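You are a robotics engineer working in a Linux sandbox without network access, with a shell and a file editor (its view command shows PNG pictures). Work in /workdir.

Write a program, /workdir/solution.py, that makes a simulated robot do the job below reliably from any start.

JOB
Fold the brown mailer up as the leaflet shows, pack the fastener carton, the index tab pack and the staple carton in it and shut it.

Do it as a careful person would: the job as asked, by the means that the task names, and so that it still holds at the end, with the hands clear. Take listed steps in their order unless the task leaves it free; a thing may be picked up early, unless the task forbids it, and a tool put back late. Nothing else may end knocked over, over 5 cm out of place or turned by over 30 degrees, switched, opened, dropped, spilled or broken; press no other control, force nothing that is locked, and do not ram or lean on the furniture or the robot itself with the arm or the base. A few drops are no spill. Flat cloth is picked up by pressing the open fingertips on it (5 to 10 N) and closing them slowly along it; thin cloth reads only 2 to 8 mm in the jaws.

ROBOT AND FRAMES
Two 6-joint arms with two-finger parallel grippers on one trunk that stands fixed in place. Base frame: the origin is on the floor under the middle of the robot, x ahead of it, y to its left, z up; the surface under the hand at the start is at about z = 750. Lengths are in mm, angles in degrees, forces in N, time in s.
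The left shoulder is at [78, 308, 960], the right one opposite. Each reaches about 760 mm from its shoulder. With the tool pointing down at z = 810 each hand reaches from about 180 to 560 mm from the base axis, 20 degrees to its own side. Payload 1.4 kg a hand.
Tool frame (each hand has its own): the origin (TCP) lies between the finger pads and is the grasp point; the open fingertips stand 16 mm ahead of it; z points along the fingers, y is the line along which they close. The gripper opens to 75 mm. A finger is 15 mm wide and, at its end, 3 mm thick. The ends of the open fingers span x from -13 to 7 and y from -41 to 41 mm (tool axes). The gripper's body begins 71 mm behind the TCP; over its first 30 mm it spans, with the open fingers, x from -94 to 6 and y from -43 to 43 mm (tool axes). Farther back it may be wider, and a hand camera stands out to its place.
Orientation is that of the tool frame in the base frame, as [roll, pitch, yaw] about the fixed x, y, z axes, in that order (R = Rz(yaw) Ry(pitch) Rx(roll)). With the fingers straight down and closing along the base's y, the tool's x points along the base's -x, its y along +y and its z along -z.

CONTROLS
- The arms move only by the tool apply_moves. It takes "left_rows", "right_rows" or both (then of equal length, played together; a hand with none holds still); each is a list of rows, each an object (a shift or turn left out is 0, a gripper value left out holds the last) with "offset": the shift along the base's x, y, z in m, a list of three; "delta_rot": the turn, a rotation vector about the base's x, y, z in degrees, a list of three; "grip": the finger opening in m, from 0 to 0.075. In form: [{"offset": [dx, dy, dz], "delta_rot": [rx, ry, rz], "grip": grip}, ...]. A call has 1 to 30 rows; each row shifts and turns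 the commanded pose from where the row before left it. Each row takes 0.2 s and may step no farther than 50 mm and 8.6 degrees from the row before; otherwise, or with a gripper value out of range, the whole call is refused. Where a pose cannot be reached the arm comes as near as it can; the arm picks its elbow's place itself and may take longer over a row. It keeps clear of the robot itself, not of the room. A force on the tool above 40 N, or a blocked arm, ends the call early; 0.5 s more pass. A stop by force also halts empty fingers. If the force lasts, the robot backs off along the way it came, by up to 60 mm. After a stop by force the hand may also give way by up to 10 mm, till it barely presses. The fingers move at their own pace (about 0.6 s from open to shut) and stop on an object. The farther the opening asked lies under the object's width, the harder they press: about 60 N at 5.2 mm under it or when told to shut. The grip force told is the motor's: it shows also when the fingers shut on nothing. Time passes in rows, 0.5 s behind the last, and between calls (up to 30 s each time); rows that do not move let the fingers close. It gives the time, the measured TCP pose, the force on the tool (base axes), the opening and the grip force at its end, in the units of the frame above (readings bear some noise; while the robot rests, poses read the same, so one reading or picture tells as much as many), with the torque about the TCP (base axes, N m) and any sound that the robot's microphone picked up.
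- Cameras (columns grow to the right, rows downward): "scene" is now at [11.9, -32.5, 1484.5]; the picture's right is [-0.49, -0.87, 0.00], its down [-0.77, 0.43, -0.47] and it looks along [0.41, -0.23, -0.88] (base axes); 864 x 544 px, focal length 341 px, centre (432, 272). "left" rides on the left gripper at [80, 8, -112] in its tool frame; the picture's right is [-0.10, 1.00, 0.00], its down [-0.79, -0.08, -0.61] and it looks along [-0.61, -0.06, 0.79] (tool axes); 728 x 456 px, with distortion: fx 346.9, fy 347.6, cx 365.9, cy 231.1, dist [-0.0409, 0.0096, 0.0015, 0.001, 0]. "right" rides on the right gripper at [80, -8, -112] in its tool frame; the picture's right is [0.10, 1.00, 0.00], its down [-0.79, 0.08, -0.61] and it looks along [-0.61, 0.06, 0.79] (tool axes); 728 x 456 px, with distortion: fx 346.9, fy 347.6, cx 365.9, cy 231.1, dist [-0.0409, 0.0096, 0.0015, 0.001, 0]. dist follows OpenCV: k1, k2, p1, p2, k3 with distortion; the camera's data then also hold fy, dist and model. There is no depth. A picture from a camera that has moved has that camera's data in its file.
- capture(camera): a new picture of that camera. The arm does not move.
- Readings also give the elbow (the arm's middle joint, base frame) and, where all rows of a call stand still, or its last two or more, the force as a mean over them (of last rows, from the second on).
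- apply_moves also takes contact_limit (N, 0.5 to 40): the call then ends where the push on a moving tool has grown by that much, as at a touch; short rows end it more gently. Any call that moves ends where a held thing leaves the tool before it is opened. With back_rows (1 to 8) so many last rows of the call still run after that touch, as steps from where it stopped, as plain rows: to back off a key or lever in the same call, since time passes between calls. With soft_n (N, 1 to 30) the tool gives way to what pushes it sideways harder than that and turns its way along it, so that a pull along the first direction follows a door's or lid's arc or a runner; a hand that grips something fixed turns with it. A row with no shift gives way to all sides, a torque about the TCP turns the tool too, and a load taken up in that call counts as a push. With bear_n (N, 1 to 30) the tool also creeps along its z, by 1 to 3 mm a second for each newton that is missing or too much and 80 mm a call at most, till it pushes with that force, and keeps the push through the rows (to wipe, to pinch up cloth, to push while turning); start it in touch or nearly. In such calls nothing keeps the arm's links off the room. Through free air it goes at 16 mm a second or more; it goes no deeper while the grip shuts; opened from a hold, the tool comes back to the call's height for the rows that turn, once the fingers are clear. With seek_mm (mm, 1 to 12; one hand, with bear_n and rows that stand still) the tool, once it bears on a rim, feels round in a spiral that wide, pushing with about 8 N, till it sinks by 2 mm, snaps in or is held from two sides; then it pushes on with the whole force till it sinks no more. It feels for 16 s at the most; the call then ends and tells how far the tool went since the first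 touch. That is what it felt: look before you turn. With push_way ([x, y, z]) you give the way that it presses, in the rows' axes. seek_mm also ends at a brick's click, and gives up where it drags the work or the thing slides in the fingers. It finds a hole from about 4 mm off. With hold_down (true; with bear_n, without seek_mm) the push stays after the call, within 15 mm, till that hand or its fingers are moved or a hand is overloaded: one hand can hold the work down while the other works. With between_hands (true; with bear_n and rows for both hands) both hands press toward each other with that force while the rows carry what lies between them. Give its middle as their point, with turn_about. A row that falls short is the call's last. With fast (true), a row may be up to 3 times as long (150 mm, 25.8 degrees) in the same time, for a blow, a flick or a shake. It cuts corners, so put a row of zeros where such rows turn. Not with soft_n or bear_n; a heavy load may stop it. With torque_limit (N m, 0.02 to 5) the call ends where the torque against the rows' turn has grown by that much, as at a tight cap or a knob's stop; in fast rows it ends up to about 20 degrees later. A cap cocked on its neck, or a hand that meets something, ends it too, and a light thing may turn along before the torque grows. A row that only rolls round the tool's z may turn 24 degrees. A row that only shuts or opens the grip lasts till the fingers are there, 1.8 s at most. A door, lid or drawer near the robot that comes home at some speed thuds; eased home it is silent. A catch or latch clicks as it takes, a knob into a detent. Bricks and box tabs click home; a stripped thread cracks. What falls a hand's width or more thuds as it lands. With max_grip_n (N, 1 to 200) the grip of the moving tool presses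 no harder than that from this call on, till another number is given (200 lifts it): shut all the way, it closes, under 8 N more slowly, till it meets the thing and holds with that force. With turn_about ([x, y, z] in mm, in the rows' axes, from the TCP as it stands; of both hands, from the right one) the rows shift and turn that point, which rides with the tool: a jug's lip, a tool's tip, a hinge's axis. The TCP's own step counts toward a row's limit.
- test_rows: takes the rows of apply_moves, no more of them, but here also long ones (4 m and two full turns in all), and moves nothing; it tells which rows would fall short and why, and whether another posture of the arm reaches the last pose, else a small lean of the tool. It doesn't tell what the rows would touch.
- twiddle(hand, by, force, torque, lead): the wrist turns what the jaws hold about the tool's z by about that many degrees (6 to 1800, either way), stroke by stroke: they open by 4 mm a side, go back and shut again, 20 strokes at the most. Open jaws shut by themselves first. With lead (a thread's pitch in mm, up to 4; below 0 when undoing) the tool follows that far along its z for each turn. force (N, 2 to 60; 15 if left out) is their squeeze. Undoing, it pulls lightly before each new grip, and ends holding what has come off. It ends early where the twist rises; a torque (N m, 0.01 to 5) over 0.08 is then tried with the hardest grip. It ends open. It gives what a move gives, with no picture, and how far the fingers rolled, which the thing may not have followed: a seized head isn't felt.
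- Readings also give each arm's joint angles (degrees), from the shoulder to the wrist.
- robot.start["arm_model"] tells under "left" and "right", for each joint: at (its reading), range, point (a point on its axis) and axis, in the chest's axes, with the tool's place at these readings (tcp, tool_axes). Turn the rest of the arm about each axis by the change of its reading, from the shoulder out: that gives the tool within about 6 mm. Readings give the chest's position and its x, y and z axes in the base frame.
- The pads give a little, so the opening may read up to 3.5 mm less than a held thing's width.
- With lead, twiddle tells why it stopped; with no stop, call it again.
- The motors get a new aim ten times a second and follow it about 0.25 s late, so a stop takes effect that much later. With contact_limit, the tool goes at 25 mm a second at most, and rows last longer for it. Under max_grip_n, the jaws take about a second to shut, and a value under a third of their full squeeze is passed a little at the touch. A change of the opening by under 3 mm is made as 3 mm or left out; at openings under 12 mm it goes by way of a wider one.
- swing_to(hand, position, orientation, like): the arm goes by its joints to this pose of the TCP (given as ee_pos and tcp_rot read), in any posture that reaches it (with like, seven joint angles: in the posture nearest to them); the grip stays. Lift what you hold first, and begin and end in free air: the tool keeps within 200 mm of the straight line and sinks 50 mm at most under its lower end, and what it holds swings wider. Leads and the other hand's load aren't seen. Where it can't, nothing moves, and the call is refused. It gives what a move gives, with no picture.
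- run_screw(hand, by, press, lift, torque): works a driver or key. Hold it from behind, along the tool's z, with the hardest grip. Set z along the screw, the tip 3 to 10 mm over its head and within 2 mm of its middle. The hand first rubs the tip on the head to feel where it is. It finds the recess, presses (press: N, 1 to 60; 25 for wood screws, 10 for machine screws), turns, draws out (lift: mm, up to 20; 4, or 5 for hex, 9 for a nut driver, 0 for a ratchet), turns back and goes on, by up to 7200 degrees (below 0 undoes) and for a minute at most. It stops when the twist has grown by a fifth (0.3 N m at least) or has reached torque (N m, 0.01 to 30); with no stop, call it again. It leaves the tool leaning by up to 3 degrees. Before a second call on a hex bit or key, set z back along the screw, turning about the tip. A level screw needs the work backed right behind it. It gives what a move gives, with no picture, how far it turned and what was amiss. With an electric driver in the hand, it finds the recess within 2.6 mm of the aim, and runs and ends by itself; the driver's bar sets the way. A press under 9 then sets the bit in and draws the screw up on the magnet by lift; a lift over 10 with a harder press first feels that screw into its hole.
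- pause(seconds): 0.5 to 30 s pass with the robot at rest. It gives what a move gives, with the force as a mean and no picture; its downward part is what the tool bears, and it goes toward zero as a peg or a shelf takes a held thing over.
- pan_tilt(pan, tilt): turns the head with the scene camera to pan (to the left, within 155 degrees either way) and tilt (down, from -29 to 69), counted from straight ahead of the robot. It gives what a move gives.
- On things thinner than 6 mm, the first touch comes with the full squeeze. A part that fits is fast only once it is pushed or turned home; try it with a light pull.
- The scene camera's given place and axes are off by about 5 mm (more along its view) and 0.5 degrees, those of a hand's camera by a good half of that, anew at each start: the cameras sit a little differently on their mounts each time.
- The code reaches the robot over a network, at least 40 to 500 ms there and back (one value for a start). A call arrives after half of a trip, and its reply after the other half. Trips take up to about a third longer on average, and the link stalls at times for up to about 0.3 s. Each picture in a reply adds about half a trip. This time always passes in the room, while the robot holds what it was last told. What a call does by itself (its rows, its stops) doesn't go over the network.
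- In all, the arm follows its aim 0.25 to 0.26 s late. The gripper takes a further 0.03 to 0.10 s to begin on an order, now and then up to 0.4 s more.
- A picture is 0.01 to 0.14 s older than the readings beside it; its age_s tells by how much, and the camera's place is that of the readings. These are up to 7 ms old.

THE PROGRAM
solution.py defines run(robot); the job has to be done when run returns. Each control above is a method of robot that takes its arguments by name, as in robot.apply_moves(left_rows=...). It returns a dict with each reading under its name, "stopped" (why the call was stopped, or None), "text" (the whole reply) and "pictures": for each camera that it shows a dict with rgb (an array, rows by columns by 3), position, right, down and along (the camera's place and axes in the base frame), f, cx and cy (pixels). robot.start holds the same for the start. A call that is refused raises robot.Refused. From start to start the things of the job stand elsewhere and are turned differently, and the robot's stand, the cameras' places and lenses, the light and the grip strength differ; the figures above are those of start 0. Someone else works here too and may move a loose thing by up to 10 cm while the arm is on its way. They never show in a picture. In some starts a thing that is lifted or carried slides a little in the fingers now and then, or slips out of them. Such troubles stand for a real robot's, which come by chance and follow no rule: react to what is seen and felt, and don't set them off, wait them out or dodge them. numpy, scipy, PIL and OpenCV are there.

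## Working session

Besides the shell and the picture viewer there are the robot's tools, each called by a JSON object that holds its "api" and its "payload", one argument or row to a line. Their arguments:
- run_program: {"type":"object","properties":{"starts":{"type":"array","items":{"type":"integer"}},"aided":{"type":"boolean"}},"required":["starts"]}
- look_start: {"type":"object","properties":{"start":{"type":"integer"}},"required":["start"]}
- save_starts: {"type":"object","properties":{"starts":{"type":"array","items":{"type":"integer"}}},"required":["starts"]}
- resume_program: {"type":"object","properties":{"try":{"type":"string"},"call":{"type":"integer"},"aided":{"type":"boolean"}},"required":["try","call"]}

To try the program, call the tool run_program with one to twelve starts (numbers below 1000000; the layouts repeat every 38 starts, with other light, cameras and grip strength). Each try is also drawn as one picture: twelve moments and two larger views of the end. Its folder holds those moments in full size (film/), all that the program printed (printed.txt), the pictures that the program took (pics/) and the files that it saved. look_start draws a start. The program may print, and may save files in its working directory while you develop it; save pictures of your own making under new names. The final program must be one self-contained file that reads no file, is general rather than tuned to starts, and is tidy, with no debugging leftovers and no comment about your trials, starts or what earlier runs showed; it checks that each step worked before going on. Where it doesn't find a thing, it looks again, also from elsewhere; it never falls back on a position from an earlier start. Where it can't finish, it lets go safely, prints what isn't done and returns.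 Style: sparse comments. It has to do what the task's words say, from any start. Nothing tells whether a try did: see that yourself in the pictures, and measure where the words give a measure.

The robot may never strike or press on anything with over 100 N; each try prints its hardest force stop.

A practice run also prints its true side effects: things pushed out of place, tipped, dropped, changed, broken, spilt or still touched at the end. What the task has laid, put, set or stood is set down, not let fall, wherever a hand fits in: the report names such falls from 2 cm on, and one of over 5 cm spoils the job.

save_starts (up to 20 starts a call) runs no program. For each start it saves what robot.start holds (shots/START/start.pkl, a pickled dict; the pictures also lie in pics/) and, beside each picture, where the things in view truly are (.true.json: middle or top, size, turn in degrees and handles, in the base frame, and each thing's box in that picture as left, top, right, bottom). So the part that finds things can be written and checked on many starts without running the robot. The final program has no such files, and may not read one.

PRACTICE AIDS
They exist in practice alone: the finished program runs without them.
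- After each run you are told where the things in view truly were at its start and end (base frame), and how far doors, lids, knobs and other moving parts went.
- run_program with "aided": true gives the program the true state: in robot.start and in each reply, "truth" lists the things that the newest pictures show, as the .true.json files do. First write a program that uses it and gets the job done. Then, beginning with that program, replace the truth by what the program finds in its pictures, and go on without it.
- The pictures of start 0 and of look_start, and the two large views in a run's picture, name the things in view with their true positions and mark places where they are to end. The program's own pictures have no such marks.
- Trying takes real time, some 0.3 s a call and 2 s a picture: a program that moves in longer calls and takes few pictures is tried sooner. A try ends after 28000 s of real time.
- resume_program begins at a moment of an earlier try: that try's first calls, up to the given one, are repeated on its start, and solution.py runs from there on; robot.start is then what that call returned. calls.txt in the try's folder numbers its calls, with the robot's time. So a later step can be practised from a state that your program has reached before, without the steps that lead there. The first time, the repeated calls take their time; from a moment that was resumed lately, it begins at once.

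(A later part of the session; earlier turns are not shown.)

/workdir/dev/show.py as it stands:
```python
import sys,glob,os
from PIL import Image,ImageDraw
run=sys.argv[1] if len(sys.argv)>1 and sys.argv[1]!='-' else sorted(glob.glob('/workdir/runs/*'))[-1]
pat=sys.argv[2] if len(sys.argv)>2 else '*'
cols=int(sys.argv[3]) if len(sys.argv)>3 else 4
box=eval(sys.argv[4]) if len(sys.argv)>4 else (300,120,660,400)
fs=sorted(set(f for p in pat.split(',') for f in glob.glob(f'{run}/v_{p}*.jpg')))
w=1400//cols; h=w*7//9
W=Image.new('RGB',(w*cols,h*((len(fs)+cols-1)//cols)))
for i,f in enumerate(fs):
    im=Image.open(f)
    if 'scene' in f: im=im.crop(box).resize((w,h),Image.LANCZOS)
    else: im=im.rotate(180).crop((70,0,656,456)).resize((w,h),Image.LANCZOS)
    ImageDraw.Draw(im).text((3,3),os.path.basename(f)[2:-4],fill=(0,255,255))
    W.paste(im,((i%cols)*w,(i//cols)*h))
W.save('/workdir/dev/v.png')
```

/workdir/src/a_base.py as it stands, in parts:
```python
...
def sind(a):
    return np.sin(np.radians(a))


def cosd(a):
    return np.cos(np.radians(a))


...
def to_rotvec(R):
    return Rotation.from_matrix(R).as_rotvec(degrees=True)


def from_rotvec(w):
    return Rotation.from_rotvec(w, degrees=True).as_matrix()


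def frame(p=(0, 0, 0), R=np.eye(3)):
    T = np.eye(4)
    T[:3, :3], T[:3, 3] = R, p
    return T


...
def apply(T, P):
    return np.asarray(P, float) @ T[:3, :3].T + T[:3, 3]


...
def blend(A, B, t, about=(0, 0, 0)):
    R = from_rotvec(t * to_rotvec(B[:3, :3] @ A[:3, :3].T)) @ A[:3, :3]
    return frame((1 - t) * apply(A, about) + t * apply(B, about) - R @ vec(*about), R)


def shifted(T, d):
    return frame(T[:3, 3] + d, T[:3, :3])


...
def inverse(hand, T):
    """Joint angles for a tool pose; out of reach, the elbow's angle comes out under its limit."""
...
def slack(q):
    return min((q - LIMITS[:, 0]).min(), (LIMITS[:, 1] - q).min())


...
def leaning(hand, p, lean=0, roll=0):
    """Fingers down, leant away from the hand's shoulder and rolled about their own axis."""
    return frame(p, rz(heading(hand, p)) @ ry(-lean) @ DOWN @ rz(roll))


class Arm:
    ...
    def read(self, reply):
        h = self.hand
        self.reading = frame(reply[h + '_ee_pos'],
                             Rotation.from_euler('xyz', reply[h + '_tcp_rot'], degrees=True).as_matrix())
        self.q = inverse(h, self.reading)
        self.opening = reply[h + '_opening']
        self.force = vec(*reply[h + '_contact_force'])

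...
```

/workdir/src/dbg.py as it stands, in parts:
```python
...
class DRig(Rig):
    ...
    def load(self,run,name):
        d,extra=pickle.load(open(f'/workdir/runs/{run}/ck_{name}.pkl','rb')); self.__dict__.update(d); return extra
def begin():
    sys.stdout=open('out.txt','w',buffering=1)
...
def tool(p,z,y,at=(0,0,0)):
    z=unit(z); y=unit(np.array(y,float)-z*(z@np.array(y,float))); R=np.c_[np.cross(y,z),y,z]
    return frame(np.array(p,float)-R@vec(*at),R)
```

{"api": "resume_program", "payload": {
  "try": "008_start13",
  "call": 20,
  "aided": true
}}

```text
start 13: the program crashed; ended at 63 s after 3 calls; force stops 0; side effects: mailer is still touched; picture: runs/012_start13/film.png
truly, at the start (base frame, mm): brown mailer middle [356.0, -57.0, 751.0], turned -102.0 degrees; fastener carton middle [348.0, 295.0, 766.0], turned -94.0 degrees; brown mailer inside top [360.0, -58.0, 753.0], turned -102.0 degrees; index tab pack middle [433.0, 294.0, 766.0], turned -90.0 degrees; staple carton middle [518.0, 294.0, 766.0], turned -87.0 degrees; brown mailer front wall middle [266.0, -38.0, 751.0], turned to 0.0 degrees (shut 90.0, open 0.0); goods board middle [433.0, 294.0, 754.0], turned -90.0 degrees; brown mailer right front ear middle [244.0, -152.0, 751.0], turned to -0.0 degrees (shut 90.0, open 0.0); brown mailer left front ear middle [291.0, 75.0, 751.0], turned to -0.0 degrees (shut 90.0, open 0.0); brown mailer right outer wall middle [330.0, -182.0, 751.0], turned to -0.0 degrees (shut 90.0, open 0.0); brown mailer left outer wall middle [382.0, 68.0, 751.0], turned to -0.0 degrees (shut 90.0, open 0.0); brown mailer back wall middle [446.0, -76.0, 751.0], turned to -0.0 degrees (shut 90.0, open 0.0); brown mailer right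 wall top middle [323.0, -219.0, 751.0], turned to 0.0 degrees (shut 90.0, open 0.0); brown mailer left wall top middle [389.0, 106.0, 751.0], turned to 0.0 degrees (shut 90.0, open 0.0); brown mailer left inner wall middle [397.0, 142.0, 751.0], turned to 0.0 degrees (shut 90.0, open 0.0); brown mailer right back ear middle [421.0, -188.0, 751.0], turned to 0.0 degrees (shut 90.0, open 0.0)
truly, at the end (base frame, mm): brown mailer middle [356.0, -57.0, 751.0], turned -102.0 degrees; fastener carton middle [348.0, 295.0, 766.0], turned -94.0 degrees; brown mailer inside top [360.0, -58.0, 753.0], turned -102.0 degrees; index tab pack middle [433.0, 294.0, 766.0], turned -90.0 degrees; staple carton middle [518.0, 294.0, 766.0], turned -87.0 degrees; brown mailer left outer wall middle [382.0, 68.0, 751.0], turned to 0.0 degrees (shut 90.0, open 0.0); brown mailer back wall middle [446.0, -76.0, 751.0], turned to 0.0 degrees (shut 90.0, open 0.0); brown mailer left back ear middle [468.0, 38.0, 751.0], turned to 0.0 degrees (shut 90.0, open 0.0); brown mailer right front ear middle [244.0, -152.0, 752.0], turned to -0.0 degrees (shut 90.0, open 0.0); brown mailer right outer wall middle [330.0, -182.0, 752.0], turned to -0.0 degrees (shut 90.0, open 0.0); brown mailer left wall top middle [390.0, 105.0, 751.0], turned to -0.0 degrees (shut 90.0, open 0.0); brown mailer right wall top middle [323.0, -219.0, 752.0], turned to 0.0 degrees (shut 90.0, open 0.0); brown mailer front wall middle [266.0, -38.0, 752.0], turned to 0.0 degrees (shut 90.0, open 0.0); brown mailer left front ear middle [291.0, 75.0, 751.0], turned to 0.0 degrees (shut 90.0, open 0.0); brown mailer right inner wall middle [315.0, -256.0, 752.0], turned to 0.0 degrees (shut 90.0, open 0.0); brown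 mailer left inner wall middle [397.0, 142.0, 752.0], turned to -0.0 degrees (shut 90.0, open 0.0)
truly, parts that move: brown mailer front wall turns from 90 (shut) to 0 (open) degrees: 0 at the start, 0 to 0 on the way, 0 at the end; brown mailer right front ear turns from 90 (shut) to 0 (open) degrees: -0 at the start, -0 to -0 on the way, -0 at the end; brown mailer left front ear turns from 90 (shut) to 0 (open) degrees: -0 at the start, -0 to -0 on the way, 0 at the end; brown mailer right outer wall turns from 90 (shut) to 0 (open) degrees: -0 at the start, -0 to -0 on the way, -0 at the end; brown mailer left outer wall turns from 90 (shut) to 0 (open) degrees: -0 at the start, -0 to -0 on the way, 0 at the end; brown mailer back wall turns from 90 (shut) to 0 (open) degrees: -0 at the start, -0 to -0 on the way, 0 at the end; brown mailer right wall top turns from 90 (shut) to 0 (open) degrees: 0 at the start, 0 to 0 on the way, 0 at the end; brown mailer left wall top turns from 90 (shut) to 0 (open) degrees: 0 at the start, 0 to 0 on the way, -0 at the end
Traceback (most recent call last):
  File "solution.py", line 12, in run
    rig.swing({'right':(P(95,35,5),o)}); rig.move('right',(P(74,8,5),o,60)); rig.settle('right')
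    ~~~~~~~~~^^^^^^^^^^^^^^^^^^^^^^^^^^
  File "/workdir/src/c_rig.py", line 100, in swing
    self.play(paths, free=True)
    ~~~~~~~~~^^^^^^^^^^^^^^^^^^
  File "/workdir/src/c_rig.py", line 50, in play
    self.send(plans, **how)
    ~~~~~~~~~^^^^^^^^^^^^^^
  File "/workdir/src/c_rig.py", line 79, in send
    raise Trouble('stopped: ' + reply['text'])
a_base.Trouble: stopped: time_s: 63.3
left_ee_pos: [384.4, -10.7, 770.9]
left_tcp_rot: [-172.1, 12.6, 161.3]
left_contact_force: [-2.0, 1.9, 13.6]
left_ft_torque: [0.31, -0.03, -0.02]
left_opening: 30.2
left_grip_force: 0.0
left_joint angles: [40.7, 46.3, 0.0, 88.2, 30.8, 87.3, 21.5]
left_elbow: [220.0, 162.0, 1141.9]
right_ee_pos: [289.9, -127.8, 847.1]
right_tcp_rot: [-174.1, 5.4, -124.2]
right_contact_force: [1.0, 1.3, 1.5]
right_ft_torque: [-0.03, 0.07, -0.05]
right_opening: 40.0
right_grip_force: 0.0
right_joint angles: [41.5, 13.8, 0.0, 120.2, 39.4, 94.4, -14.3]
right_elbow: [122.0, -244.9, 1216.0]
right hand out of reach, approached as far as the arm can: row 18 (row 18: the arm would meet the other arm; short by 13.0 mm and 3.0 degrees)
right joints allow a turn about the tool's z of: [140.0, -100.0]
chest position: [-0.2, -0.1, 960.1]
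chest axes: [[1.0, 0.0, 0.0002], [0.0, 1.0, 0.0], [-0.0002, 0.0, 1.0]]
head pan, tilt: [17.9, 62.8]
```

```bash
cd /workdir; cat $(ls -d runs/* | tail -1)/out.txt; python3 dev/show.py
```

```text
[array([ 58.8,  26.1, 126.4,  26. ,  94.8, -17.1]), array([ 70.3,  19.9, 129.5,  26. , 129.8,  -7.2]), array([ 58.6,  22.7, 130.2,  13.1, 127.9, -22.1])]
   !! 23 right hand out of reach, approached as far as the arm can: row 18 (row 18: the arm would meet the other arm; short by 13.0 mm and 3.0 degrees)Traceback (most recent call last):
    fh = fp.fileno()
         ^^^^^^^^^
AttributeError: '_idat' object has no attribute 'fileno'

During handling of the above exception, another exception occurred:

Traceback (most recent call last):
  File "/workdir/dev/show.py", line 16, in <module>
    W.save('/workdir/dev/v.png')
    ~~~~~~^^^^^^^^^^^^^^^^^^^^^^
ValueError: cannot write empty image
```

```bash
cd /workdir; cat > solution.py <<'EOF'
import sys; sys.path.insert(0,'/workdir/src')
from dbg import *
def rows(seq):
    return [{'offset':((B[:3,3]-A[:3,3])/1000).tolist(),'delta_rot':to_rotvec(B[:3,:3]@A[:3,:3].T).tolist()} for A,B in zip(seq,seq[1:])]
def run(robot):
    begin(); rig=DRig(robot); M=rig.load('008_start13','cal')['M']
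    L0,R0=rig.arms['left'].command,rig.arms['right'].command
    L=frame((380,40,900),rz(-40)@DOWN)
    Rs=[R0,frame((380,-250,900),rz(40)@DOWN),frame((380,0,900),rz(40)@DOWN),frame((380,-250,900),rz(40)@DOWN),frame((380,0,950),rz(0)@DOWN),frame((380,-250,900),rz(0)@DOWN)]
    t=time.time()
    r=robot.test_rows(left_rows=rows([L0]+[L]*5),right_rows=rows(Rs)); print(r); print(time.time()-t)
    Rs=[R0,frame((380,-250,900),rz(40)@DOWN)]+[frame((380,-250+10*k,900),rz(40)@DOWN) for k in range(1,26)]
    r=robot.test_rows(left_rows=rows([L0]+[L]*26),right_rows=rows(Rs)); print(r); print(time.time()-t)
EOF
```

```text
(no output)
```

{"api": "resume_program", "payload": {
  "try": "008_start13",
  "call": 20,
  "aided": true
}}

```text
start 13: the program ran to its end; ended at 52 s after 2 calls; force stops 0; side effects: none; picture: runs/013_start13/film.png
truly, at the start (base frame, mm): brown mailer middle [356.0, -57.0, 751.0], turned -102.0 degrees; fastener carton middle [348.0, 295.0, 766.0], turned -94.0 degrees; brown mailer inside top [360.0, -58.0, 753.0], turned -102.0 degrees; index tab pack middle [433.0, 294.0, 766.0], turned -90.0 degrees; staple carton middle [518.0, 294.0, 766.0], turned -87.0 degrees; brown mailer front wall middle [266.0, -38.0, 751.0], turned to 0.0 degrees (shut 90.0, open 0.0); goods board middle [433.0, 294.0, 754.0], turned -90.0 degrees; brown mailer right front ear middle [244.0, -152.0, 751.0], turned to -0.0 degrees (shut 90.0, open 0.0); brown mailer left front ear middle [291.0, 75.0, 751.0], turned to -0.0 degrees (shut 90.0, open 0.0); brown mailer right outer wall middle [330.0, -182.0, 751.0], turned to -0.0 degrees (shut 90.0, open 0.0); brown mailer left outer wall middle [382.0, 68.0, 751.0], turned to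 -0.0 degrees (shut 90.0, open 0.0); brown mailer back wall middle [446.0, -76.0, 751.0], turned to -0.0 degrees (shut 90.0, open 0.0); brown mailer right wall top middle [323.0, -219.0, 751.0], turned to 0.0 degrees (shut 90.0, open 0.0); brown mailer left wall top middle [389.0, 106.0, 751.0], turned to 0.0 degrees (shut 90.0, open 0.0); brown mailer left inner wall middle [397.0, 142.0, 751.0], turned to 0.0 degrees (shut 90.0, open 0.0); brown mailer right back ear middle [421.0, -188.0, 751.0], turned to 0.0 degrees (shut 90.0, open 0.0)
truly, at the end (base frame, mm): brown mailer middle [356.0, -57.0, 751.0], turned -102.0 degrees; fastener carton middle [348.0, 295.0, 766.0], turned -94.0 degrees; brown mailer inside top [360.0, -58.0, 753.0], turned -102.0 degrees; index tab pack middle [433.0, 294.0, 766.0], turned -90.0 degrees; staple carton middle [518.0, 294.0, 766.0], turned -87.0 degrees; brown mailer right inner wall middle [315.0, -256.0, 751.0], turned to 0.0 degrees (shut 90.0, open 0.0); brown mailer right wall top middle [323.0, -219.0, 751.0], turned to 0.0 degrees (shut 90.0, open 0.0); cleaning drawer middle [363.0, -500.0, 637.0], slid to 0.0 (shut 0.0, open 270.0); goods board middle [433.0, 294.0, 754.0], turned -90.0 degrees; brown mailer right outer wall middle [330.0, -182.0, 751.0], turned to -0.0 degrees (shut 90.0, open 0.0); brown mailer right front ear middle [244.0, -152.0, 751.0], turned to -0.0 degrees (shut 90.0, open 0.0); brown mailer right back ear middle [421.0, -188.0, 751.0], turned to 0.0 degrees (shut 90.0, open 0.0); stationery drawer middle [364.0, 300.0, 637.0], slid to 0.0 (shut 0.0, open 270.0); dusting cloth middle [633.0, -568.0, 833.0], its own corners [[761.0, -552.0, 825.0], [750.0, -537.0, 830.0], [752.0, -534.0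, 836.0], [751.0, -560.0, 841.0]], 27% lying open; brown mailer right lid wing middle [513.0, -199.0, 751.0], turned to 0.0 degrees (shut 90.0, open 0.0); brown mailer left inner wall middle [397.0, 142.0, 751.0], turned to 0.0 degrees (shut 90.0, open 0.0)
truly, parts that move: brown mailer front wall turns from 90 (shut) to 0 (open) degrees: 0 at the start, 0 to 0 on the way, 0 at the end; brown mailer right front ear turns from 90 (shut) to 0 (open) degrees: -0 at the start, -0 to -0 on the way, -0 at the end; brown mailer left front ear turns from 90 (shut) to 0 (open) degrees: -0 at the start, -0 to -0 on the way, -0 at the end; brown mailer right outer wall turns from 90 (shut) to 0 (open) degrees: -0 at the start, -0 to -0 on the way, -0 at the end; brown mailer left outer wall turns from 90 (shut) to 0 (open) degrees: -0 at the start, -0 to -0 on the way, -0 at the end; brown mailer back wall turns from 90 (shut) to 0 (open) degrees: -0 at the start, -0 to -0 on the way, -0 at the end; brown mailer right wall top turns from 90 (shut) to 0 (open) degrees: 0 at the start, 0 to 0 on the way, 0 at the end; brown mailer left wall top turns from 90 (shut) to 0 (open) degrees: 0 at the start, 0 to 0 on the way, 0 at the end
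```

```bash
cd /workdir; cat $(ls -d runs/* | tail -1)/out.txt
```

```text
{'stopped': None, 'text': 'right hand would fall short: row 2, 3, 4, 5 (row 2: the arm would meet the other arm; short by 158.0 mm and 0.0 degrees; another posture of the arm reaches the last pose)', 'right hand would fall short': 'row 2, 3, 4, 5 (row 2: the arm would meet the other arm; short by 158.0 mm and 0.0 degrees; another posture of the arm reaches the last pose)', 'truth': [{'name': 'brown mailer', 'centre': [356.0, -57.0, 751.0], 'size': [186.0, 115.0, 3.0], 'yaw': -102.0, 'tilt': 0, 'foot_top_z': [750.0, 753.0]}, {'name': 'fastener carton', 'centre': [348.0, 295.0, 766.0], 'size': [100.0, 42.0, 17.0], 'yaw': -94.0, 'tilt': 0, 'foot_top_z': [758.0, 775.0]}, {'name': 'brown mailer inside', 'top': [360.0, -58.0, 753.0], 'size': [142.0, 88.0], 'yaw': -102.0}, {'name': 'index tab pack', 'centre': [433.0, 294.0, 766.0], 'size': [85.0, 45.0, 16.0], 'yaw': -90.0, 'tilt': 0, 'foot_top_z': [758.0, 774.0]}, {'name': 'staple carton', 'centre': [518.0, 294.0, 766.0], 'size': [65.0, 38.0, 16.0], 'yaw': -87.0, 'tilt': 0, 'foot_top_z': [758.0, 774.0]}, {'name': 'brown mailer right inner wall', 'centre': [315.0, -256.0, 751.0], 'handles': [[310.0, -282.0, 751.0]], 'moves': 'turns', 'axis': [-0.98, 0.2, 0.0], 'pivot': [322.0, -223.0, 751.0], 'now': 0.0, 'shut_open': [90.0, 0.0]}, {'name': 'brown mailer right wall top', 'centre': [323.0, -219.0, 751.0], 'moves': 'turns', 'axis': [-0.98, 0.2, 0.0], 'pivot': [323.0, -216.0, 751.0], 'now': 0.0, 'shut_open': [90.0, 0.0]}, {'name': 'cleaning drawer', 'centre': [363.0, -500.0, 637.0], 'handles': [[195.0, -500.0, 659.0]], 'moves': 'slides', 'axis': [-1.0, 0.0, 0.0], 'now': 0.0, 'shut_open': [0.0, 270.0]}, {'name': 'goods board', 'centre': [433.0, 294.0, 754.0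], 'size': [140.0, 250.0, 8.0], 'yaw': -90.0, 'tilt': 0, 'foot_top_z': [750.0, 758.0]}, {'name': 'brown mailer right outer wall', 'centre': [330.0, -182.0, 751.0], 'moves': 'turns', 'axis': [-0.98, 0.2, 0.0], 'pivot': [337.0, -148.0, 751.0], 'now': -0.0, 'shut_open': [90.0, 0.0]}, {'name': 'brown mailer right front ear', 'centre': [244.0, -152.0, 751.0], 'handles': [[244.0, -172.0, 751.0]], 'moves': 'turns', 'axis': [-0.98, 0.2, 0.0], 'pivot': [247.0, -126.0, 751.0], 'now': -0.0, 'shut_open': [90.0, 0.0]}, {'name': 'brown mailer right back ear', 'centre': [421.0, -188.0, 751.0], 'handles': [[414.0, -207.0, 751.0]], 'moves': 'turns', 'axis': [-0.98, 0.2, 0.0], 'pivot': [429.0, -164.0, 751.0], 'now': 0.0, 'shut_open': [90.0, 0.0]}, {'name': 'stationery drawer', 'centre': [364.0, 300.0, 637.0], 'handles': [[195.0, 300.0, 659.0]], 'moves': 'slides', 'axis': [-1.0, 0.0, 0.0], 'now': 0.0, 'shut_open': [0.0, 270.0]}, {'name': 'dusting cloth', 'centre': [633.0, -568.0, 833.0], 'corners': [[761.0, -552.0, 825.0], [623.0, -445.0, 843.0], [514.0, -585.0, 823.0], [638.0, -694.0, 836.0]], 'top_z': 852.0, 'own_corners': [[761.0, -552.0, 825.0], [750.0, -537.0, 830.0], [752.0, -534.0, 836.0], [751.0, -560.0, 841.0]], 'lies_open': 0.27}, {'name': 'brown mailer right lid wing', 'centre': [513.0, -199.0, 751.0], 'handles': [[519.0, -227.0, 751.0]], 'moves': 'turns', 'axis': [-0.98, 0.2, 0.0], 'pivot': [517.0, -174.0, 751.0], 'now': 0.0, 'shut_open': [90.0, 0.0]}, {'name': 'brown mailer left inner wall', 'centre': [397.0, 142.0, 751.0], 'handles': [[402.0, 168.0, 751.0]], 'moves': 'turns', 'axis': [0.98, -0.2, 0.0], 'pivot': [390.0, 109.0, 751.0], 'now': 0.0, 'shut_open': [90.0, 0.0]}], 'pictures': {}}
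0.22621750831604004
{'stopped': None, 'text': 'right hand would fall short: row 11, 12, 13, 14, 15, 16, 17, 18, 19, 20, 21, 22, 23, 24, 25, 26 (row 11: the arm would meet the other arm; short by 8.0 mm and 0.0 degrees; another posture of the arm reaches the last pose)', 'right hand would fall short': 'row 11, 12, 13, 14, 15, 16, 17, 18, 19, 20, 21, 22, 23, 24, 25, 26 (row 11: the arm would meet the other arm; short by 8.0 mm and 0.0 degrees; another posture of the arm reaches the last pose)', 'truth': [{'name': 'brown mailer', 'centre': [356.0, -57.0, 751.0], 'size': [186.0, 115.0, 3.0], 'yaw': -102.0, 'tilt': 0, 'foot_top_z': [750.0, 753.0]}, {'name': 'fastener carton', 'centre': [348.0, 295.0, 766.0], 'size': [100.0, 42.0, 17.0], 'yaw': -94.0, 'tilt': 0, 'foot_top_z': [758.0, 775.0]}, {'name': 'brown mailer inside', 'top': [360.0, -58.0, 753.0], 'size': [142.0, 88.0], 'yaw': -102.0}, {'name': 'index tab pack', 'centre': [433.0, 294.0, 766.0], 'size': [85.0, 45.0, 16.0], 'yaw': -90.0, 'tilt': 0, 'foot_top_z': [758.0, 774.0]}, {'name': 'staple carton', 'centre': [518.0, 294.0, 766.0], 'size': [65.0, 38.0, 16.0], 'yaw': -87.0, 'tilt': 0, 'foot_top_z': [758.0, 774.0]}, {'name': 'brown mailer right inner wall', 'centre': [315.0, -256.0, 751.0], 'handles': [[310.0, -282.0, 751.0]], 'moves': 'turns', 'axis': [-0.98, 0.2, 0.0], 'pivot': [322.0, -223.0, 751.0], 'now': 0.0, 'shut_open': [90.0, 0.0]}, {'name': 'brown mailer right wall top', 'centre': [323.0, -219.0, 751.0], 'moves': 'turns', 'axis': [-0.98, 0.2, 0.0], 'pivot': [323.0, -216.0, 751.0], 'now': 0.0, 'shut_open': [90.0, 0.0]}, {'name': 'cleaning drawer', 'centre': [363.0, -500.0, 637.0], 'handles': [[195.0, -500.0, 659.0]], 'moves': 'slides', 'axis': [-1.0, 0.0, 0.0], 'now': 0.0, 'shut_open': [0.0, 270.0]}, {'name': 'goods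 board', 'centre': [433.0, 294.0, 754.0], 'size': [140.0, 250.0, 8.0], 'yaw': -90.0, 'tilt': 0, 'foot_top_z': [750.0, 758.0]}, {'name': 'brown mailer right outer wall', 'centre': [330.0, -182.0, 751.0], 'moves': 'turns', 'axis': [-0.98, 0.2, 0.0], 'pivot': [337.0, -148.0, 751.0], 'now': -0.0, 'shut_open': [90.0, 0.0]}, {'name': 'brown mailer right front ear', 'centre': [244.0, -152.0, 751.0], 'handles': [[244.0, -172.0, 751.0]], 'moves': 'turns', 'axis': [-0.98, 0.2, 0.0], 'pivot': [247.0, -126.0, 751.0], 'now': -0.0, 'shut_open': [90.0, 0.0]}, {'name': 'brown mailer right back ear', 'centre': [421.0, -188.0, 751.0], 'handles': [[414.0, -207.0, 751.0]], 'moves': 'turns', 'axis': [-0.98, 0.2, 0.0], 'pivot': [429.0, -164.0, 751.0], 'now': 0.0, 'shut_open': [90.0, 0.0]}, {'name': 'stationery drawer', 'centre': [364.0, 300.0, 637.0], 'handles': [[195.0, 300.0, 659.0]], 'moves': 'slides', 'axis': [-1.0, 0.0, 0.0], 'now': 0.0, 'shut_open': [0.0, 270.0]}, {'name': 'dusting cloth', 'centre': [633.0, -568.0, 833.0], 'corners': [[761.0, -552.0, 825.0], [623.0, -445.0, 843.0], [514.0, -585.0, 823.0], [638.0, -694.0, 836.0]], 'top_z': 852.0, 'own_corners': [[761.0, -552.0, 825.0], [750.0, -537.0, 830.0], [752.0, -534.0, 836.0], [751.0, -560.0, 841.0]], 'lies_open': 0.27}, {'name': 'brown mailer right lid wing', 'centre': [513.0, -199.0, 751.0], 'handles': [[519.0, -227.0, 751.0]], 'moves': 'turns', 'axis': [-0.98, 0.2, 0.0], 'pivot': [517.0, -174.0, 751.0], 'now': 0.0, 'shut_open': [90.0, 0.0]}, {'name': 'brown mailer left inner wall', 'centre': [397.0, 142.0, 751.0], 'handles': [[402.0, 168.0, 751.0]], 'moves': 'turns', 'axis': [0.98, -0.2, 0.0], 'pivot': [390.0, 109.0, 751.0], 'now': 0.0, 'shut_open': [90.0, 0.0]}], 'pictures': {}}
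0.4239017963409424
```

```bash
cd /workdir; cat > solution.py <<'EOF'
import sys,re; sys.path.insert(0,'/workdir/src')
from dbg import *
def rows(seq):
    return [{'offset':((B[:3,3]-A[:3,3])/1000).tolist(),'delta_rot':to_rotvec(B[:3,:3]@A[:3,:3].T).tolist()} for A,B in zip(seq,seq[1:])]
def run(robot):
    begin(); rig=DRig(robot); M=rig.load('008_start13','cal')['M']
    L0,R0=rig.arms['left'].command,rig.arms['right'].command
    rng=np.random.default_rng(1); out=[]
    def rand(h,c):
        s=1 if h=='left' else -1
        while True:
            p=c+rng.normal(size=3)*(45,30,35)
            t=rng.uniform(0,50)*rng.uniform(0,1)**.5; d=rng.uniform(0,360)
            R=from_rotvec(t*vec(cosd(d),sind(d),0))@leaning(h,p,10,rng.uniform(-115,115))[:3,:3]
            T=frame(p,R); far=shifted(T,(-40,s*170,0))
            if min(slack(inverse(h,blend(T,far,k))) for k in (0,.5,1))>4: return T,far
    t=time.time()
    for k in range(1600):
        c=vec(rng.uniform(270,420),0,820)
        L,Lf=rand('left',c+(0,10,0)); R,Rf=rand('right',c-(0,10,0))
        mover='right' if k%2 else 'left'
        if mover=='right':
            Lm=blend(Lf,L,.7); Rf=shifted(Rf,(-20,-50,0)); R=shifted(R,(0,40,0)); a,b=[L0,Lf,Lm,Lm],[R0,Rf,Rf,R]
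        else:
            Rm=blend(Rf,R,.7); Lf=shifted(Lf,(-20,50,0)); L=shifted(L,(0,-40,0)); a,b=[L0,Lf,Lf,L],[R0,Rf,Rm,Rm]
        g=[float(rng.choice([0,.075,.04])) for _ in 'lr']
        ra,rb=rows(a),rows(b); ra[0]['grip']=g[0]; rb[0]['grip']=g[1]
        try: r=robot.test_rows(left_rows=ra,right_rows=rb)['text']
        except robot.Refused as e: r='REF '+str(e)
        out.append((mover,a,b,g,r))
        if k<12: print(mover,r)
    pickle.dump(out,open('/workdir/dev/probe.pkl','wb')); print(time.time()-t)
EOF
```

```text
(no output)
```

{"api": "resume_program", "payload": {
  "try": "008_start13",
  "call": 20
}}

```text
start 13: the program ran to its end; ended at 152 s after 1600 calls; force stops 0; side effects: none; picture: runs/014_start13/film.png
truly, at the start (base frame, mm): brown mailer middle [356.0, -57.0, 751.0], turned -102.0 degrees; fastener carton middle [348.0, 295.0, 766.0], turned -94.0 degrees; brown mailer inside top [360.0, -58.0, 753.0], turned -102.0 degrees; index tab pack middle [433.0, 294.0, 766.0], turned -90.0 degrees; staple carton middle [518.0, 294.0, 766.0], turned -87.0 degrees; brown mailer front wall middle [266.0, -38.0, 751.0], turned to 0.0 degrees (shut 90.0, open 0.0); goods board middle [433.0, 294.0, 754.0], turned -90.0 degrees; brown mailer right front ear middle [244.0, -152.0, 751.0], turned to -0.0 degrees (shut 90.0, open 0.0); brown mailer left front ear middle [291.0, 75.0, 751.0], turned to -0.0 degrees (shut 90.0, open 0.0); brown mailer right outer wall middle [330.0, -182.0, 751.0], turned to -0.0 degrees (shut 90.0, open 0.0); brown mailer left outer wall middle [382.0, 68.0, 751.0], turned to -0.0 degrees (shut 90.0, open 0.0); brown mailer back wall middle [446.0, -76.0, 751.0], turned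 to -0.0 degrees (shut 90.0, open 0.0); brown mailer right wall top middle [323.0, -219.0, 751.0], turned to 0.0 degrees (shut 90.0, open 0.0); brown mailer left wall top middle [389.0, 106.0, 751.0], turned to 0.0 degrees (shut 90.0, open 0.0); brown mailer left inner wall middle [397.0, 142.0, 751.0], turned to 0.0 degrees (shut 90.0, open 0.0); brown mailer right back ear middle [421.0, -188.0, 751.0], turned to 0.0 degrees (shut 90.0, open 0.0)
truly, at the end (base frame, mm): brown mailer middle [356.0, -57.0, 751.0], turned -102.0 degrees; fastener carton middle [348.0, 295.0, 766.0], turned -94.0 degrees; brown mailer inside top [360.0, -58.0, 753.0], turned -102.0 degrees; index tab pack middle [433.0, 294.0, 766.0], turned -90.0 degrees; staple carton middle [518.0, 294.0, 766.0], turned -87.0 degrees; brown mailer right inner wall middle [315.0, -256.0, 751.0], turned to 0.0 degrees (shut 90.0, open 0.0); brown mailer right wall top middle [323.0, -219.0, 751.0], turned to 0.0 degrees (shut 90.0, open 0.0); cleaning drawer middle [363.0, -500.0, 637.0], slid to 0.0 (shut 0.0, open 270.0); goods board middle [433.0, 294.0, 754.0], turned -90.0 degrees; brown mailer right outer wall middle [330.0, -182.0, 751.0], turned to -0.0 degrees (shut 90.0, open 0.0); brown mailer right front ear middle [244.0, -152.0, 751.0], turned to -0.0 degrees (shut 90.0, open 0.0); brown mailer right back ear middle [421.0, -188.0, 751.0], turned to 0.0 degrees (shut 90.0, open 0.0); stationery drawer middle [364.0, 300.0, 637.0], slid to 0.0 (shut 0.0, open 270.0); dusting cloth middle [633.0, -568.0, 833.0], its own corners [[761.0, -552.0, 825.0], [750.0, -537.0, 830.0], [752.0, -534.0, 836.0], [751.0, -560.0, 841.0]], 27% lying open; brown mailer right lid wing middle [513.0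, -199.0, 751.0], turned to 0.0 degrees (shut 90.0, open 0.0); brown mailer left inner wall middle [397.0, 142.0, 751.0], turned to 0.0 degrees (shut 90.0, open 0.0)
truly, parts that move: brown mailer front wall turns from 90 (shut) to 0 (open) degrees: 0 at the start, 0 to 0 on the way, 0 at the end; brown mailer right front ear turns from 90 (shut) to 0 (open) degrees: -0 at the start, -0 to -0 on the way, -0 at the end; brown mailer left front ear turns from 90 (shut) to 0 (open) degrees: -0 at the start, -0 to -0 on the way, -0 at the end; brown mailer right outer wall turns from 90 (shut) to 0 (open) degrees: -0 at the start, -0 to -0 on the way, -0 at the end; brown mailer left outer wall turns from 90 (shut) to 0 (open) degrees: -0 at the start, -0 to -0 on the way, -0 at the end; brown mailer back wall turns from 90 (shut) to 0 (open) degrees: -0 at the start, -0 to -0 on the way, -0 at the end; brown mailer right wall top turns from 90 (shut) to 0 (open) degrees: 0 at the start, 0 to 0 on the way, 0 at the end; brown mailer left wall top turns from 90 (shut) to 0 (open) degrees: 0 at the start, 0 to 0 on the way, 0 at the end
```

```bash
cd /workdir; cat $(ls -d runs/* | tail -1)/out.txt | cut -c1-260
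```

```text
left left hand would fall short: row 3 (row 3: the arm would meet the other arm; short by 117.0 mm and 0.0 degrees; another posture of the arm reaches the last pose)
right left hand would fall short: row 1, 2, 3 (row 1: the arm would meet the robot's body; short by 246.0 mm and 79.0 degrees; no clear posture reaches the last pose from here)
left left hand would fall short: row 1, 2, 3 (row 1: the arm would meet the robot's body; short by 11.0 mm and 4.0 degrees; another posture of the arm reaches the last pose)
right left hand would fall short: row 1, 2, 3 (row 1: the arm would meet the robot's body; short by 75.0 mm and 35.0 degrees; no clear posture reaches the last pose from here; it does with the tool turned by [0.0, 15.0, 1.0] degrees about the base axes)
right hand would fall short: row 1, 2, 3 (row 1: the arm would meet the robot's body; short by 128.0 mm and 9.0 degrees; another posture of the arm reaches the last pose)
left right hand would fall short: row 1, 2, 3 (row 1: joint 6 at its end (1 is at the shoulder); short by 127.0 mm and 69.0 degrees; another posture of the arm reaches the last pose)
right right hand would fall short: row 3 (row 3: the arm would meet the other arm; short by 69.0 mm and 0.0 degrees; another posture of the arm reaches the last pose)
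left left hand would fall short: row 3 (row 3: the arm would meet the other arm; short by 54.0 mm and 0.0 degrees; another posture of the arm reaches the last pose)
right right hand would fall short: row 1, 2, 3 (row 1: the arm would meet the robot's body; short by 145.0 mm and 18.0 degrees; another posture of the arm reaches the last pose)
left left hand would fall short: row 3 (row 3: the arm would meet the other arm; short by 109.0 mm and 0.0 degrees; another posture of the arm reaches the last pose)
right right hand would fall short: row 1, 2, 3 (row 1: the arm would meet the robot's body; short by 54.0 mm and 2.0 degrees; another posture of the arm reaches the last pose)
left left hand would fall short: row 3 (row 3: the arm would meet the other arm; short by 16.0 mm and 0.0 degrees; another posture of the arm reaches the last pose)
right right hand would fall short: row 3 (row 3: the arm would meet the other arm; short by 11.0 mm and 0.0 degrees; another posture of the arm reaches the last pose)
309.5590376853943
```

```bash
cd /workdir; cat > dev/probe1.py <<'EOF'
import sys,re,collections; sys.path.insert(0,'/workdir/src')
from dbg import *
D=pickle.load(open('/workdir/dev/probe.pkl','rb'))
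c=collections.Counter(); hits=[]; free=[]; body=[]
for mover,a,b,g,r in D:
    ls=r.split('\n'); ms=[re.match(r'(\w+) hand would fall short: row ([\d, ]+) \(row (\d): (.*?); short by ([\d.]+) mm and ([\d.]+)',l) for l in ls]
    key=tuple((m[1]==mover,m[3],m[4][:36]) if m else l[:30] for m,l in zip(ms,ls)); c[key]+=1
    if len(ms)==1 and ms[0] and ms[0][1]==mover and ms[0][3]=='3' and 'other arm' in ms[0][4]:
        s=float(ms[0][5]); seq=a if mover=='left' else b
        d=np.linalg.norm(seq[3][:3,3]-seq[2][:3,3]); T=blend(seq[2],seq[3],1-s/d)
        if s<d-3: hits.append((T,b[3],g) if mover=='left' else (a[3],T,g))
    elif not any(ms) and not r.startswith('REF'): free.append((a[3],b[3],g))
    for m in ms:
        if m and 'body' in m[4]:
            seq=a if m[1]=='left' else b; k=int(m[3]); d=np.linalg.norm(seq[k][:3,3]-seq[k-1][:3,3]); s=float(m[5])
            if d>30 and s<d: body.append((m[1],blend(seq[k-1],seq[k],1-s/d)))
for k,v in c.most_common(14): print(v,k)
print(len(hits),len(free),len(body))
pickle.dump((hits,free,body),open('/workdir/dev/probe2.pkl','wb'))
for h,T in body[:25]: print(h,T[:3,3],inverse(h,T))
EOF
python3 dev/probe1.py
```

```text
767 ((True, '3', 'the arm would meet the other arm'),)
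226 ('every row is in reach',)
219 ((True, '1', "the arm would meet the robot's body"),)
88 ((False, '1', "the arm would meet the robot's body"),)
71 ((True, '1', 'joint 6 at its end (1 is at the shou'),)
57 ((False, '1', 'joint 6 at its end (1 is at the shou'),)
48 ((True, '1', "the arm would meet the robot's body"), (False, '1', "the arm would meet the robot's body"))
44 ((False, '1', "the arm would meet the robot's body"), (True, '1', "the arm would meet the robot's body"))
12 ((False, '1', "the arm would meet the robot's body"), (True, '3', 'the arm would meet the other arm'))
10 ((False, '1', 'joint 6 at its end (1 is at the shou'), (True, '1', "the arm would meet the robot's body"))
10 ((True, '3', 'the arm would meet the other arm'), (False, '1', "the arm would meet the robot's body"))
9 ((True, '1', 'joint 6 at its end (1 is at the shou'), (False, '1', "the arm would meet the robot's body"))
7 ((False, '1', "the arm would meet the robot's body"), (True, '1', 'joint 6 at its end (1 is at the shou'))
7 ((True, '1', "the arm would meet the robot's body"), (False, '1', 'joint 6 at its end (1 is at the shou'))
764 226 551
left [192.6 338.5 914.1] [-13.7 -22.6 137.1  62.   89.1 -11.1]
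left [224.5 202.4 802.1] [ 24.   -6.9 155.5  16.8  75.2 -28. ]
left [203.1 271.4 857.4] [ 26.2 -14.9 146.9  46.8  95.4 -29.8]
right [ 211.5 -365.6  896.2] [-35.4 -17.6 138.7  53.2  81.3  11.9]
right [ 233.9 -331.6  872.2] [-21.7 -11.3 140.2  46.2  78.7   3.1]
right [ 188.1 -276.9  874.3] [  0.9 -18.8 144.7  56.1  93.2  43.5]
left [201.4 336.1 862. ] [-34.6 -22.  150.4  58.   87.  107. ]
left [241.2 300.1 803.3] [ 19.5   3.7 148.4  28.5 121.7  45.2]
right [ 266.5 -222.6  805.8] [  1.2  -5.1 159.7   1.4  67.4  13.2]
left [183.1 350.7 896.1] [-19.  -11.1 135.7  62.3  90.9  -6.7]
right [ 236.1 -380.5  867.5] [-27.6 -14.7 142.8  39.   88.2   6.6]
left [222.  312.  849.3] [-15.3  -2.6 140.2  45.9  79.4   0.9]
right [ 215.2 -365.8  906.4] [-20.3 -20.8 137.5  53.9  91.2  -6. ]
left [224.2 296.  847.9] [-25.4 -11.2 150.2  37.8  69.2  21.4]
right [ 213.1 -340.2  892.4] [-25.1 -17.3 139.3  53.8  84.   14.6]
left [221.4 250.7 825.6] [ 26.6 -11.8 152.1  33.2  88.7 -46.7]
right [ 212.8 -255.9  833.9] [ 15.7 -19.3 154.2  35.1  79.5 -42.4]
right [ 217.8 -345.   913.8] [-14.8 -21.8 136.4  56.5  93.2   8.1]
left [276.6 294.1 807. ] [-14.9  -3.2 154.5  10.   65.9  -9.5]
right [ 196.5 -311.6  861.9] [-12.5 -33.6 154.5  48.   71.9 -53.4]
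left [265.8 331.7 894. ] [  2.2 -22.5 143.4  37.8 105.    4.4]
left [254.7 278.8 842.3] [ 17.6 -44.5 171.5  20.5  88.3 -82.8]
left [202.3 342.2 893.3] [-19.7 -11.6 135.7  58.6  87.8   2.4]
left [245.2 268.9 825.7] [ 20.3 -29.4 165.8  21.5  87.3 -76.8]
left [209.2 210.9 835.4] [ 35.9  -7.2 145.7  36.6  90.6 -17.8]
```

```bash
cd /workdir; cat > dev/probe3.py <<'EOF'
import sys; sys.path.insert(0,'/workdir/src')
from dbg import *
hits,free,body=pickle.load(open('/workdir/dev/probe2.pkl','rb'))
def frames(hand,T):
    q=inverse(hand,T); R=rz(q[0]); p=SHOULDER+R@vec(20,0,0); F=[]
    for turn,link in ((q[1],(0,0,264)),(q[2]-90,(245,0,60)),(q[3],(74,0,0))):
        R=R@ry(turn); p=p+R@vec(*link); F.append(frame(p,R))
    F.append(frame(p,R@rz(90-q[4])))
    F=[MIRROR@f for f in F] if hand=='left' else F
    return np.array(F+[T@MIRROR if hand=='left' else T])
# link index, centre, radius (for the right arm)
S=[(5,(0,s*40,8),9) for s in (1,-1)]+[(5,(-8,s*42,-22),18) for s in (1,-1)]+[(5,(x,s*38,-58),20) for s in (1,-1) for x in (-10,-45,-80)]
S+=[(5,(x,s*25,-85),24) for s in (1,-1) for x in (-12,-76)]+[(5,(-44,0,-110),36),(5,(-44,0,-140),36),(5,(90,-8,-122),28),(5,(45,0,-115),18),(5,(10,0,-115),18)]
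S+=[(2,(0,0,z),38) for z in (0,40)]+[(1,(0,y,0),38) for y in (-15,15)]+[(2,(-35,0,40),30)]+[(1,(-x,0,-z),32) for x,z in((50,0),(100,0),(150,0))]
link=np.array([s[0] for s in S]); x0=np.array([(*s[1],s[2]) for s in S],float)
def FF(D): return np.array([frames('left',L) for L,R,g in D])[:,link],np.array([frames('right',R) for L,R,g in D])[:,link]
H=FF(hits); N=FF(free)
def dist(x,F,arg=False):
    x=x.reshape(-1,4)
    A,B=[np.einsum('nkij,kj->nki',f[...,:3,:3],x[:,:3])+f[...,:3,3] for f in F]
    d=np.sqrt(np.maximum((A*A).sum(-1)[:,:,None]+(B*B).sum(-1)[:,None]-2*A@B.transpose(0,2,1),1e-6))-x[:,3][:,None]-x[:,3][None]
    d=d.reshape(len(d),-1); k=d.argmin(1); n=np.arange(len(d)); i,j=k//len(x),k%len(x)
    if not arg: return d[n,k]
    u=A[n,i]-B[n,j]; u/=np.linalg.norm(u,axis=1)[:,None]
    J=np.zeros((len(d),len(x),4)); J[n,i,:3]+=np.einsum('nij,ni->nj',F[0][n,i,:3,:3],u); J[n,j,:3]-=np.einsum('nij,ni->nj',F[1][n,j,:3,:3],u); J[n,i,3]-=1; J[n,j,3]-=1
    return d[n,k],J.reshape(len(d),-1),np.bincount(np.r_[i,j],minlength=len(x))
x=x0.ravel().copy()
for it in range(120):
    d,J,cnt=dist(x,H,True); d2,J2,_=dist(x,N,True); m=d2<0
    r=np.r_[d,d2[m]]; J=np.r_[J,J2[m]]; w=1/(1+(r/6)**2)
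    x-=.4*np.linalg.solve(J.T@(J*w[:,None])+np.eye(len(x))*.6,J.T@(w*r)+.02*(x-x0.ravel()))
    if it%20==0 or it==119: print(it,np.percentile(d,[1,10,50,90,99]),m.sum())
for s,a,c in zip(S,x.reshape(-1,4),cnt): print(s,a,c)
g=np.array([sum(h[2]) for h in hits]); print([ (v,d[np.isclose(g,v)].mean().round(1)) for v in np.unique(g)])
pickle.dump((link,x.reshape(-1,4)),open('/workdir/dev/spheres.pkl','wb'))
EOF
python3 dev/probe3.py
```

```text
Traceback (most recent call last):
  File "/workdir/dev/probe3.py", line 17, in <module>
    H=FF(hits); N=FF(free)
  File "/workdir/dev/probe3.py", line 16, in FF
    def FF(D): return np.array([frames('left',L) for L,R,g in D])[:,link],np.array([frames('right',R) for L,R,g in D])[:,link]
                      ~~~~~~~~~~~~~~~~~~~~~~~~~~~~~~~~~~~~~~~~~~~^^^^^^^^
IndexError: index 5 is out of bounds for axis 1 with size 5
```

```bash
cd /workdir; sed -i 's/(5,(/(4,(/g' dev/probe3.py; python3 dev/probe3.py
```

```text
0 [-41.6 -28.   -4.5  19.8  33.6] 169
20 [-9.4 -4.6  0.1  5.7 11.8] 37
40 [-8.2 -3.7  0.   4.8 10.4] 30
60 [-8.4 -3.8  0.   4.3 10. ] 30
80 [-7.6 -3.9  0.1  4.2 10.3] 29
100 [-7.4 -3.8  0.1  4.2 10.4] 31
119 [-7.4 -3.8  0.1  4.1 10.2] 32
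(4, (0, 40, 8), 9) [ 2.1 46.   1.9  9.7] 28
(4, (0, -40, 8), 9) [  9.3 -51.    9.7   5.1] 4
(4, (-8, 42, -22), 18) [ -8.1  47.2 -28.    3.9] 15
(4, (-8, -42, -22), 18) [-19.1 -24.5 -30.6   3.1] 8
(4, (-10, 38, -58), 20) [  2.4  65.8 -63.5   4.6] 36
(4, (-45, 38, -58), 20) [-48.3  61.9 -66.2   5.4] 38
(4, (-80, 38, -58), 20) [-92.   55.2 -62.    8.9] 92
(4, (-10, -38, -58), 20) [-19.6 -47.3 -61.8   3.6] 3
(4, (-45, -38, -58), 20) [-48.4 -42.7 -64.7   4.4] 10
(4, (-80, -38, -58), 20) [-90.  -52.4 -55.8   8.4] 51
(4, (-12, 25, -85), 24) [-10.5  33.7 -97.5   3.4] 30
(4, (-76, 25, -85), 24) [ -92.5   11.6 -102.8    6.5] 52
(4, (-12, -25, -85), 24) [  5.  -36.2 -94.8   5.8] 5
(4, (-76, -25, -85), 24) [-92.3 -25.5 -83.7   5.4] 32
(4, (-44, 0, -110), 36) [ -42.   -13.4 -105.     5.4] 3
(4, (-44, 0, -140), 36) [ -45.1   -0.3 -160.    33. ] 51
(4, (90, -8, -122), 28) [  95.3   -2.9 -125.8    9.8] 71
(4, (45, 0, -115), 18) [  41.8    1.1 -115.3    8.4] 32
(4, (10, 0, -115), 18) [  12.1   -2.9 -132.6    3.9] 10
(2, (0, 0, 0), 38) [ -8.  -14.8   2.8  47.5] 36
(2, (0, 0, 40), 38) [ 9.1  5.1 74.8 24.8] 479
(1, (0, -15, 0), 38) [ -0.3 -14.7  -0.4  37.4] 0
(1, (0, 15, 0), 38) [ 5.2  4.   0.6 46.9] 132
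(2, (-35, 0, 40), 30) [-19.8   5.1  70.5  27.8] 295
(1, (-50, 0, 0), 32) [-45.4   8.6  -5.2  31.8] 10
(1, (-100, 0, 0), 32) [-99.3   0.4  -1.1  32.9] 2
(1, (-150, 0, 0), 32) [-154.5   -6.9   13.2   52.4] 3
[(np.float64(0.0), np.float64(0.4)), (np.float64(0.04), np.float64(-0.1)), (np.float64(0.075), np.float64(-0.0)), (np.float64(0.08), np.float64(0.1)), (np.float64(0.11499999999999999), np.float64(0.7)), (np.float64(0.15), np.float64(0.8))]
```

```bash
cd /workdir; python3 - <<'EOF'
import re
s=open('dev/probe3.py').read()
a=s.index('S=[(4'); b=s.index('link=np')
s=s[:a]+'''S=[(4,(2,s*43,8),8) for s in (1,-1)]+[(4,(x,s*45,z),8) for s in (1,-1) for x,z in ((0,-15),(-20,-15),(0,-38),(-25,-38),(-50,-38))]
S+=[(4,(x,s*52,-61),10) for s in (1,-1) for x in (-2,-24,-46,-68,-88)]+[(4,(x,y,-70),12) for x in (-4,-86) for y in (-25,0,25)]
S+=[(4,(x,y,-92),11) for x in (-4,-45,-86) for y in (-28,0,28)]+[(4,(-44,0,-115),30),(4,(-44,0,-150),32),(4,(45,-2,-115),10),(4,(15,0,-118),10)]
S+=[(4,(90+a,-8+b,-122+c),12) for a,b,c in((6,10,-6),(6,-10,-6),(-8,8,4),(-8,-8,4))]
S+=[(2,(0,0,0),40),(2,(0,0,45),32)]+[(2,(x,y,76),22) for x in (-30,-10,10) for y in (-8,12)]+[(1,(0,y,0),38) for y in (-15,15)]+[(2,(-40,0,45),28)]+[(1,(-x,0,-z),32) for x,z in((50,0),(100,0),(150,0),(200,0))]
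'''+s[b:]
s=s.replace('+.02*(x-x0.ravel())','+.15*(x-x0.ravel())').replace('for s,a,c in zip(S,x.reshape(-1,4),cnt): print(s,a,c)','for s,a,c in zip(S,x.reshape(-1,4),cnt):\n    if c>25: print(s,a,c)')
open('dev/probe3.py','w').write(s)
EOF
python3 dev/probe3.py
cat >> src/dbg.py <<'EOF'
def link_frames(hand,T):
    q=inverse(hand,T); R=rz(q[0]); p=SHOULDER+R@vec(20,0,0); F=[]
    for turn,link in ((q[1],(0,0,264)),(q[2]-90,(245,0,60)),(q[3],(74,0,0))):
        R=R@ry(turn); p=p+R@vec(*link); F.append(frame(p,R))
    F.append(frame(p,R@rz(90-q[4])))
    F=[MIRROR@f for f in F] if hand=='left' else F
    return np.array(F[:3]+[F[3]]+[T@MIRROR if hand=='left' else T])
_link,_sph=pickle.load(open('/workdir/dev/spheres.pkl','rb'))
def spheres(hand,T):
    f=link_frames(hand,T)[_link]; return np.einsum('kij,kj->ki',f[:,:3,:3],_sph[:,:3])+f[:,:3,3]
def clear(L,R):
    A,B=spheres('left',L),spheres('right',R)
    return (np.linalg.norm(A[:,None]-B[None],axis=-1)-_sph[:,3][:,None]-_sph[:,3][None]).min()
EOF
```

```text
0 [-25.2 -14.3  -6.3   1.4   7.1] 151
20 [-4.7 -2.5 -0.   3.   6.8] 53
40 [-4.1 -2.3 -0.   2.8  5.9] 59
60 [-4.  -2.3 -0.   2.7  5.6] 63
80 [-4.  -2.2  0.   2.7  5.3] 61
100 [-4.  -2.2 -0.   2.7  5.4] 60
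119 [-3.9 -2.2  0.   2.7  5.4] 62
(4, (-2, 52, -61), 10) [  8.1  62.7 -56.3   4.1] 34
(4, (-24, 52, -61), 10) [-23.6  59.4 -67.8   5.6] 27
(4, (-88, 52, -61), 10) [-94.2  58.9 -61.3   6.5] 71
(4, (-88, -52, -61), 10) [-93.7 -58.8 -59.    4.6] 38
(4, (96, 2, -128), 12) [  99.3   -1.9 -121.3    7. ] 43
(4, (82, 0, -118), 12) [  81.8    1.3 -123.8    6.1] 28
(2, (0, 0, 0), 40) [ 3.2 -5.3  0.2 37. ] 50
(2, (0, 0, 45), 32) [-0.  -4.5 54.2 34.5] 79
(2, (-30, 12, 76), 22) [-26.4   8.5  73.8  21.3] 126
(2, (-10, 12, 76), 22) [-5.4 18.2 81.9 13.9] 178
(2, (10, -8, 76), 22) [ 16.7 -11.6  78.1  17.8] 45
(2, (10, 12, 76), 22) [16.2 16.3 84.5 11.7] 273
(1, (0, 15, 0), 38) [ 4.5  4.  -2.4 46.7] 124
[(np.float64(0.0), np.float64(0.2)), (np.float64(0.04), np.float64(0.0)), (np.float64(0.075), np.float64(0.2)), (np.float64(0.08), np.float64(0.1)), (np.float64(0.11499999999999999), np.float64(0.2)), (np.float64(0.15), np.float64(-0.3))]
```

```bash
cd /workdir; python3 - <<'EOF'
import sys; sys.path.insert(0,'/workdir/src')
from dbg import *
d,e=pickle.load(open('/workdir/runs/008_start13/ck_cal.pkl','rb')); M=e['M']
o=40;U=70
def P(r,a,tilt): return M@tool((U,-57.5-r*cosd(a),r*sind(a)),(0,sind(tilt),-cosd(tilt)),(0,-cosd(tilt),-sind(tilt)),(2,o/2,16))
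for lean in (20,35,45):
  for roll in (-60,-20,20,60):
    L=leaning('left',apply(M,(-65,20,10)),lean,roll)
    print(lean,roll,[round(clear(L,P(*x))) for x in [(95,35,5),(75,0,5),(60,60,30),(50,90,30),(50,130,40)]])
EOF
```

```text
20 -60 [24, 5, 23, 6, 10]
20 -20 [30, 38, 58, 32, 33]
20 20 [6, 16, 31, 8, 9]
20 60 [-21, -12, 2, -21, -20]
35 -60 [41, 12, 36, 15, 12]
35 -20 [18, 20, 36, 18, 21]
35 20 [-8, -6, 10, -8, -3]
35 60 [-23, -23, -14, -25, -22]
45 -60 [52, 26, 43, 32, 23]
45 -20 [27, 24, 33, 25, 23]
45 20 [4, 2, 8, 1, 0]
45 60 [-5, -15, -2, -10, -17]
```

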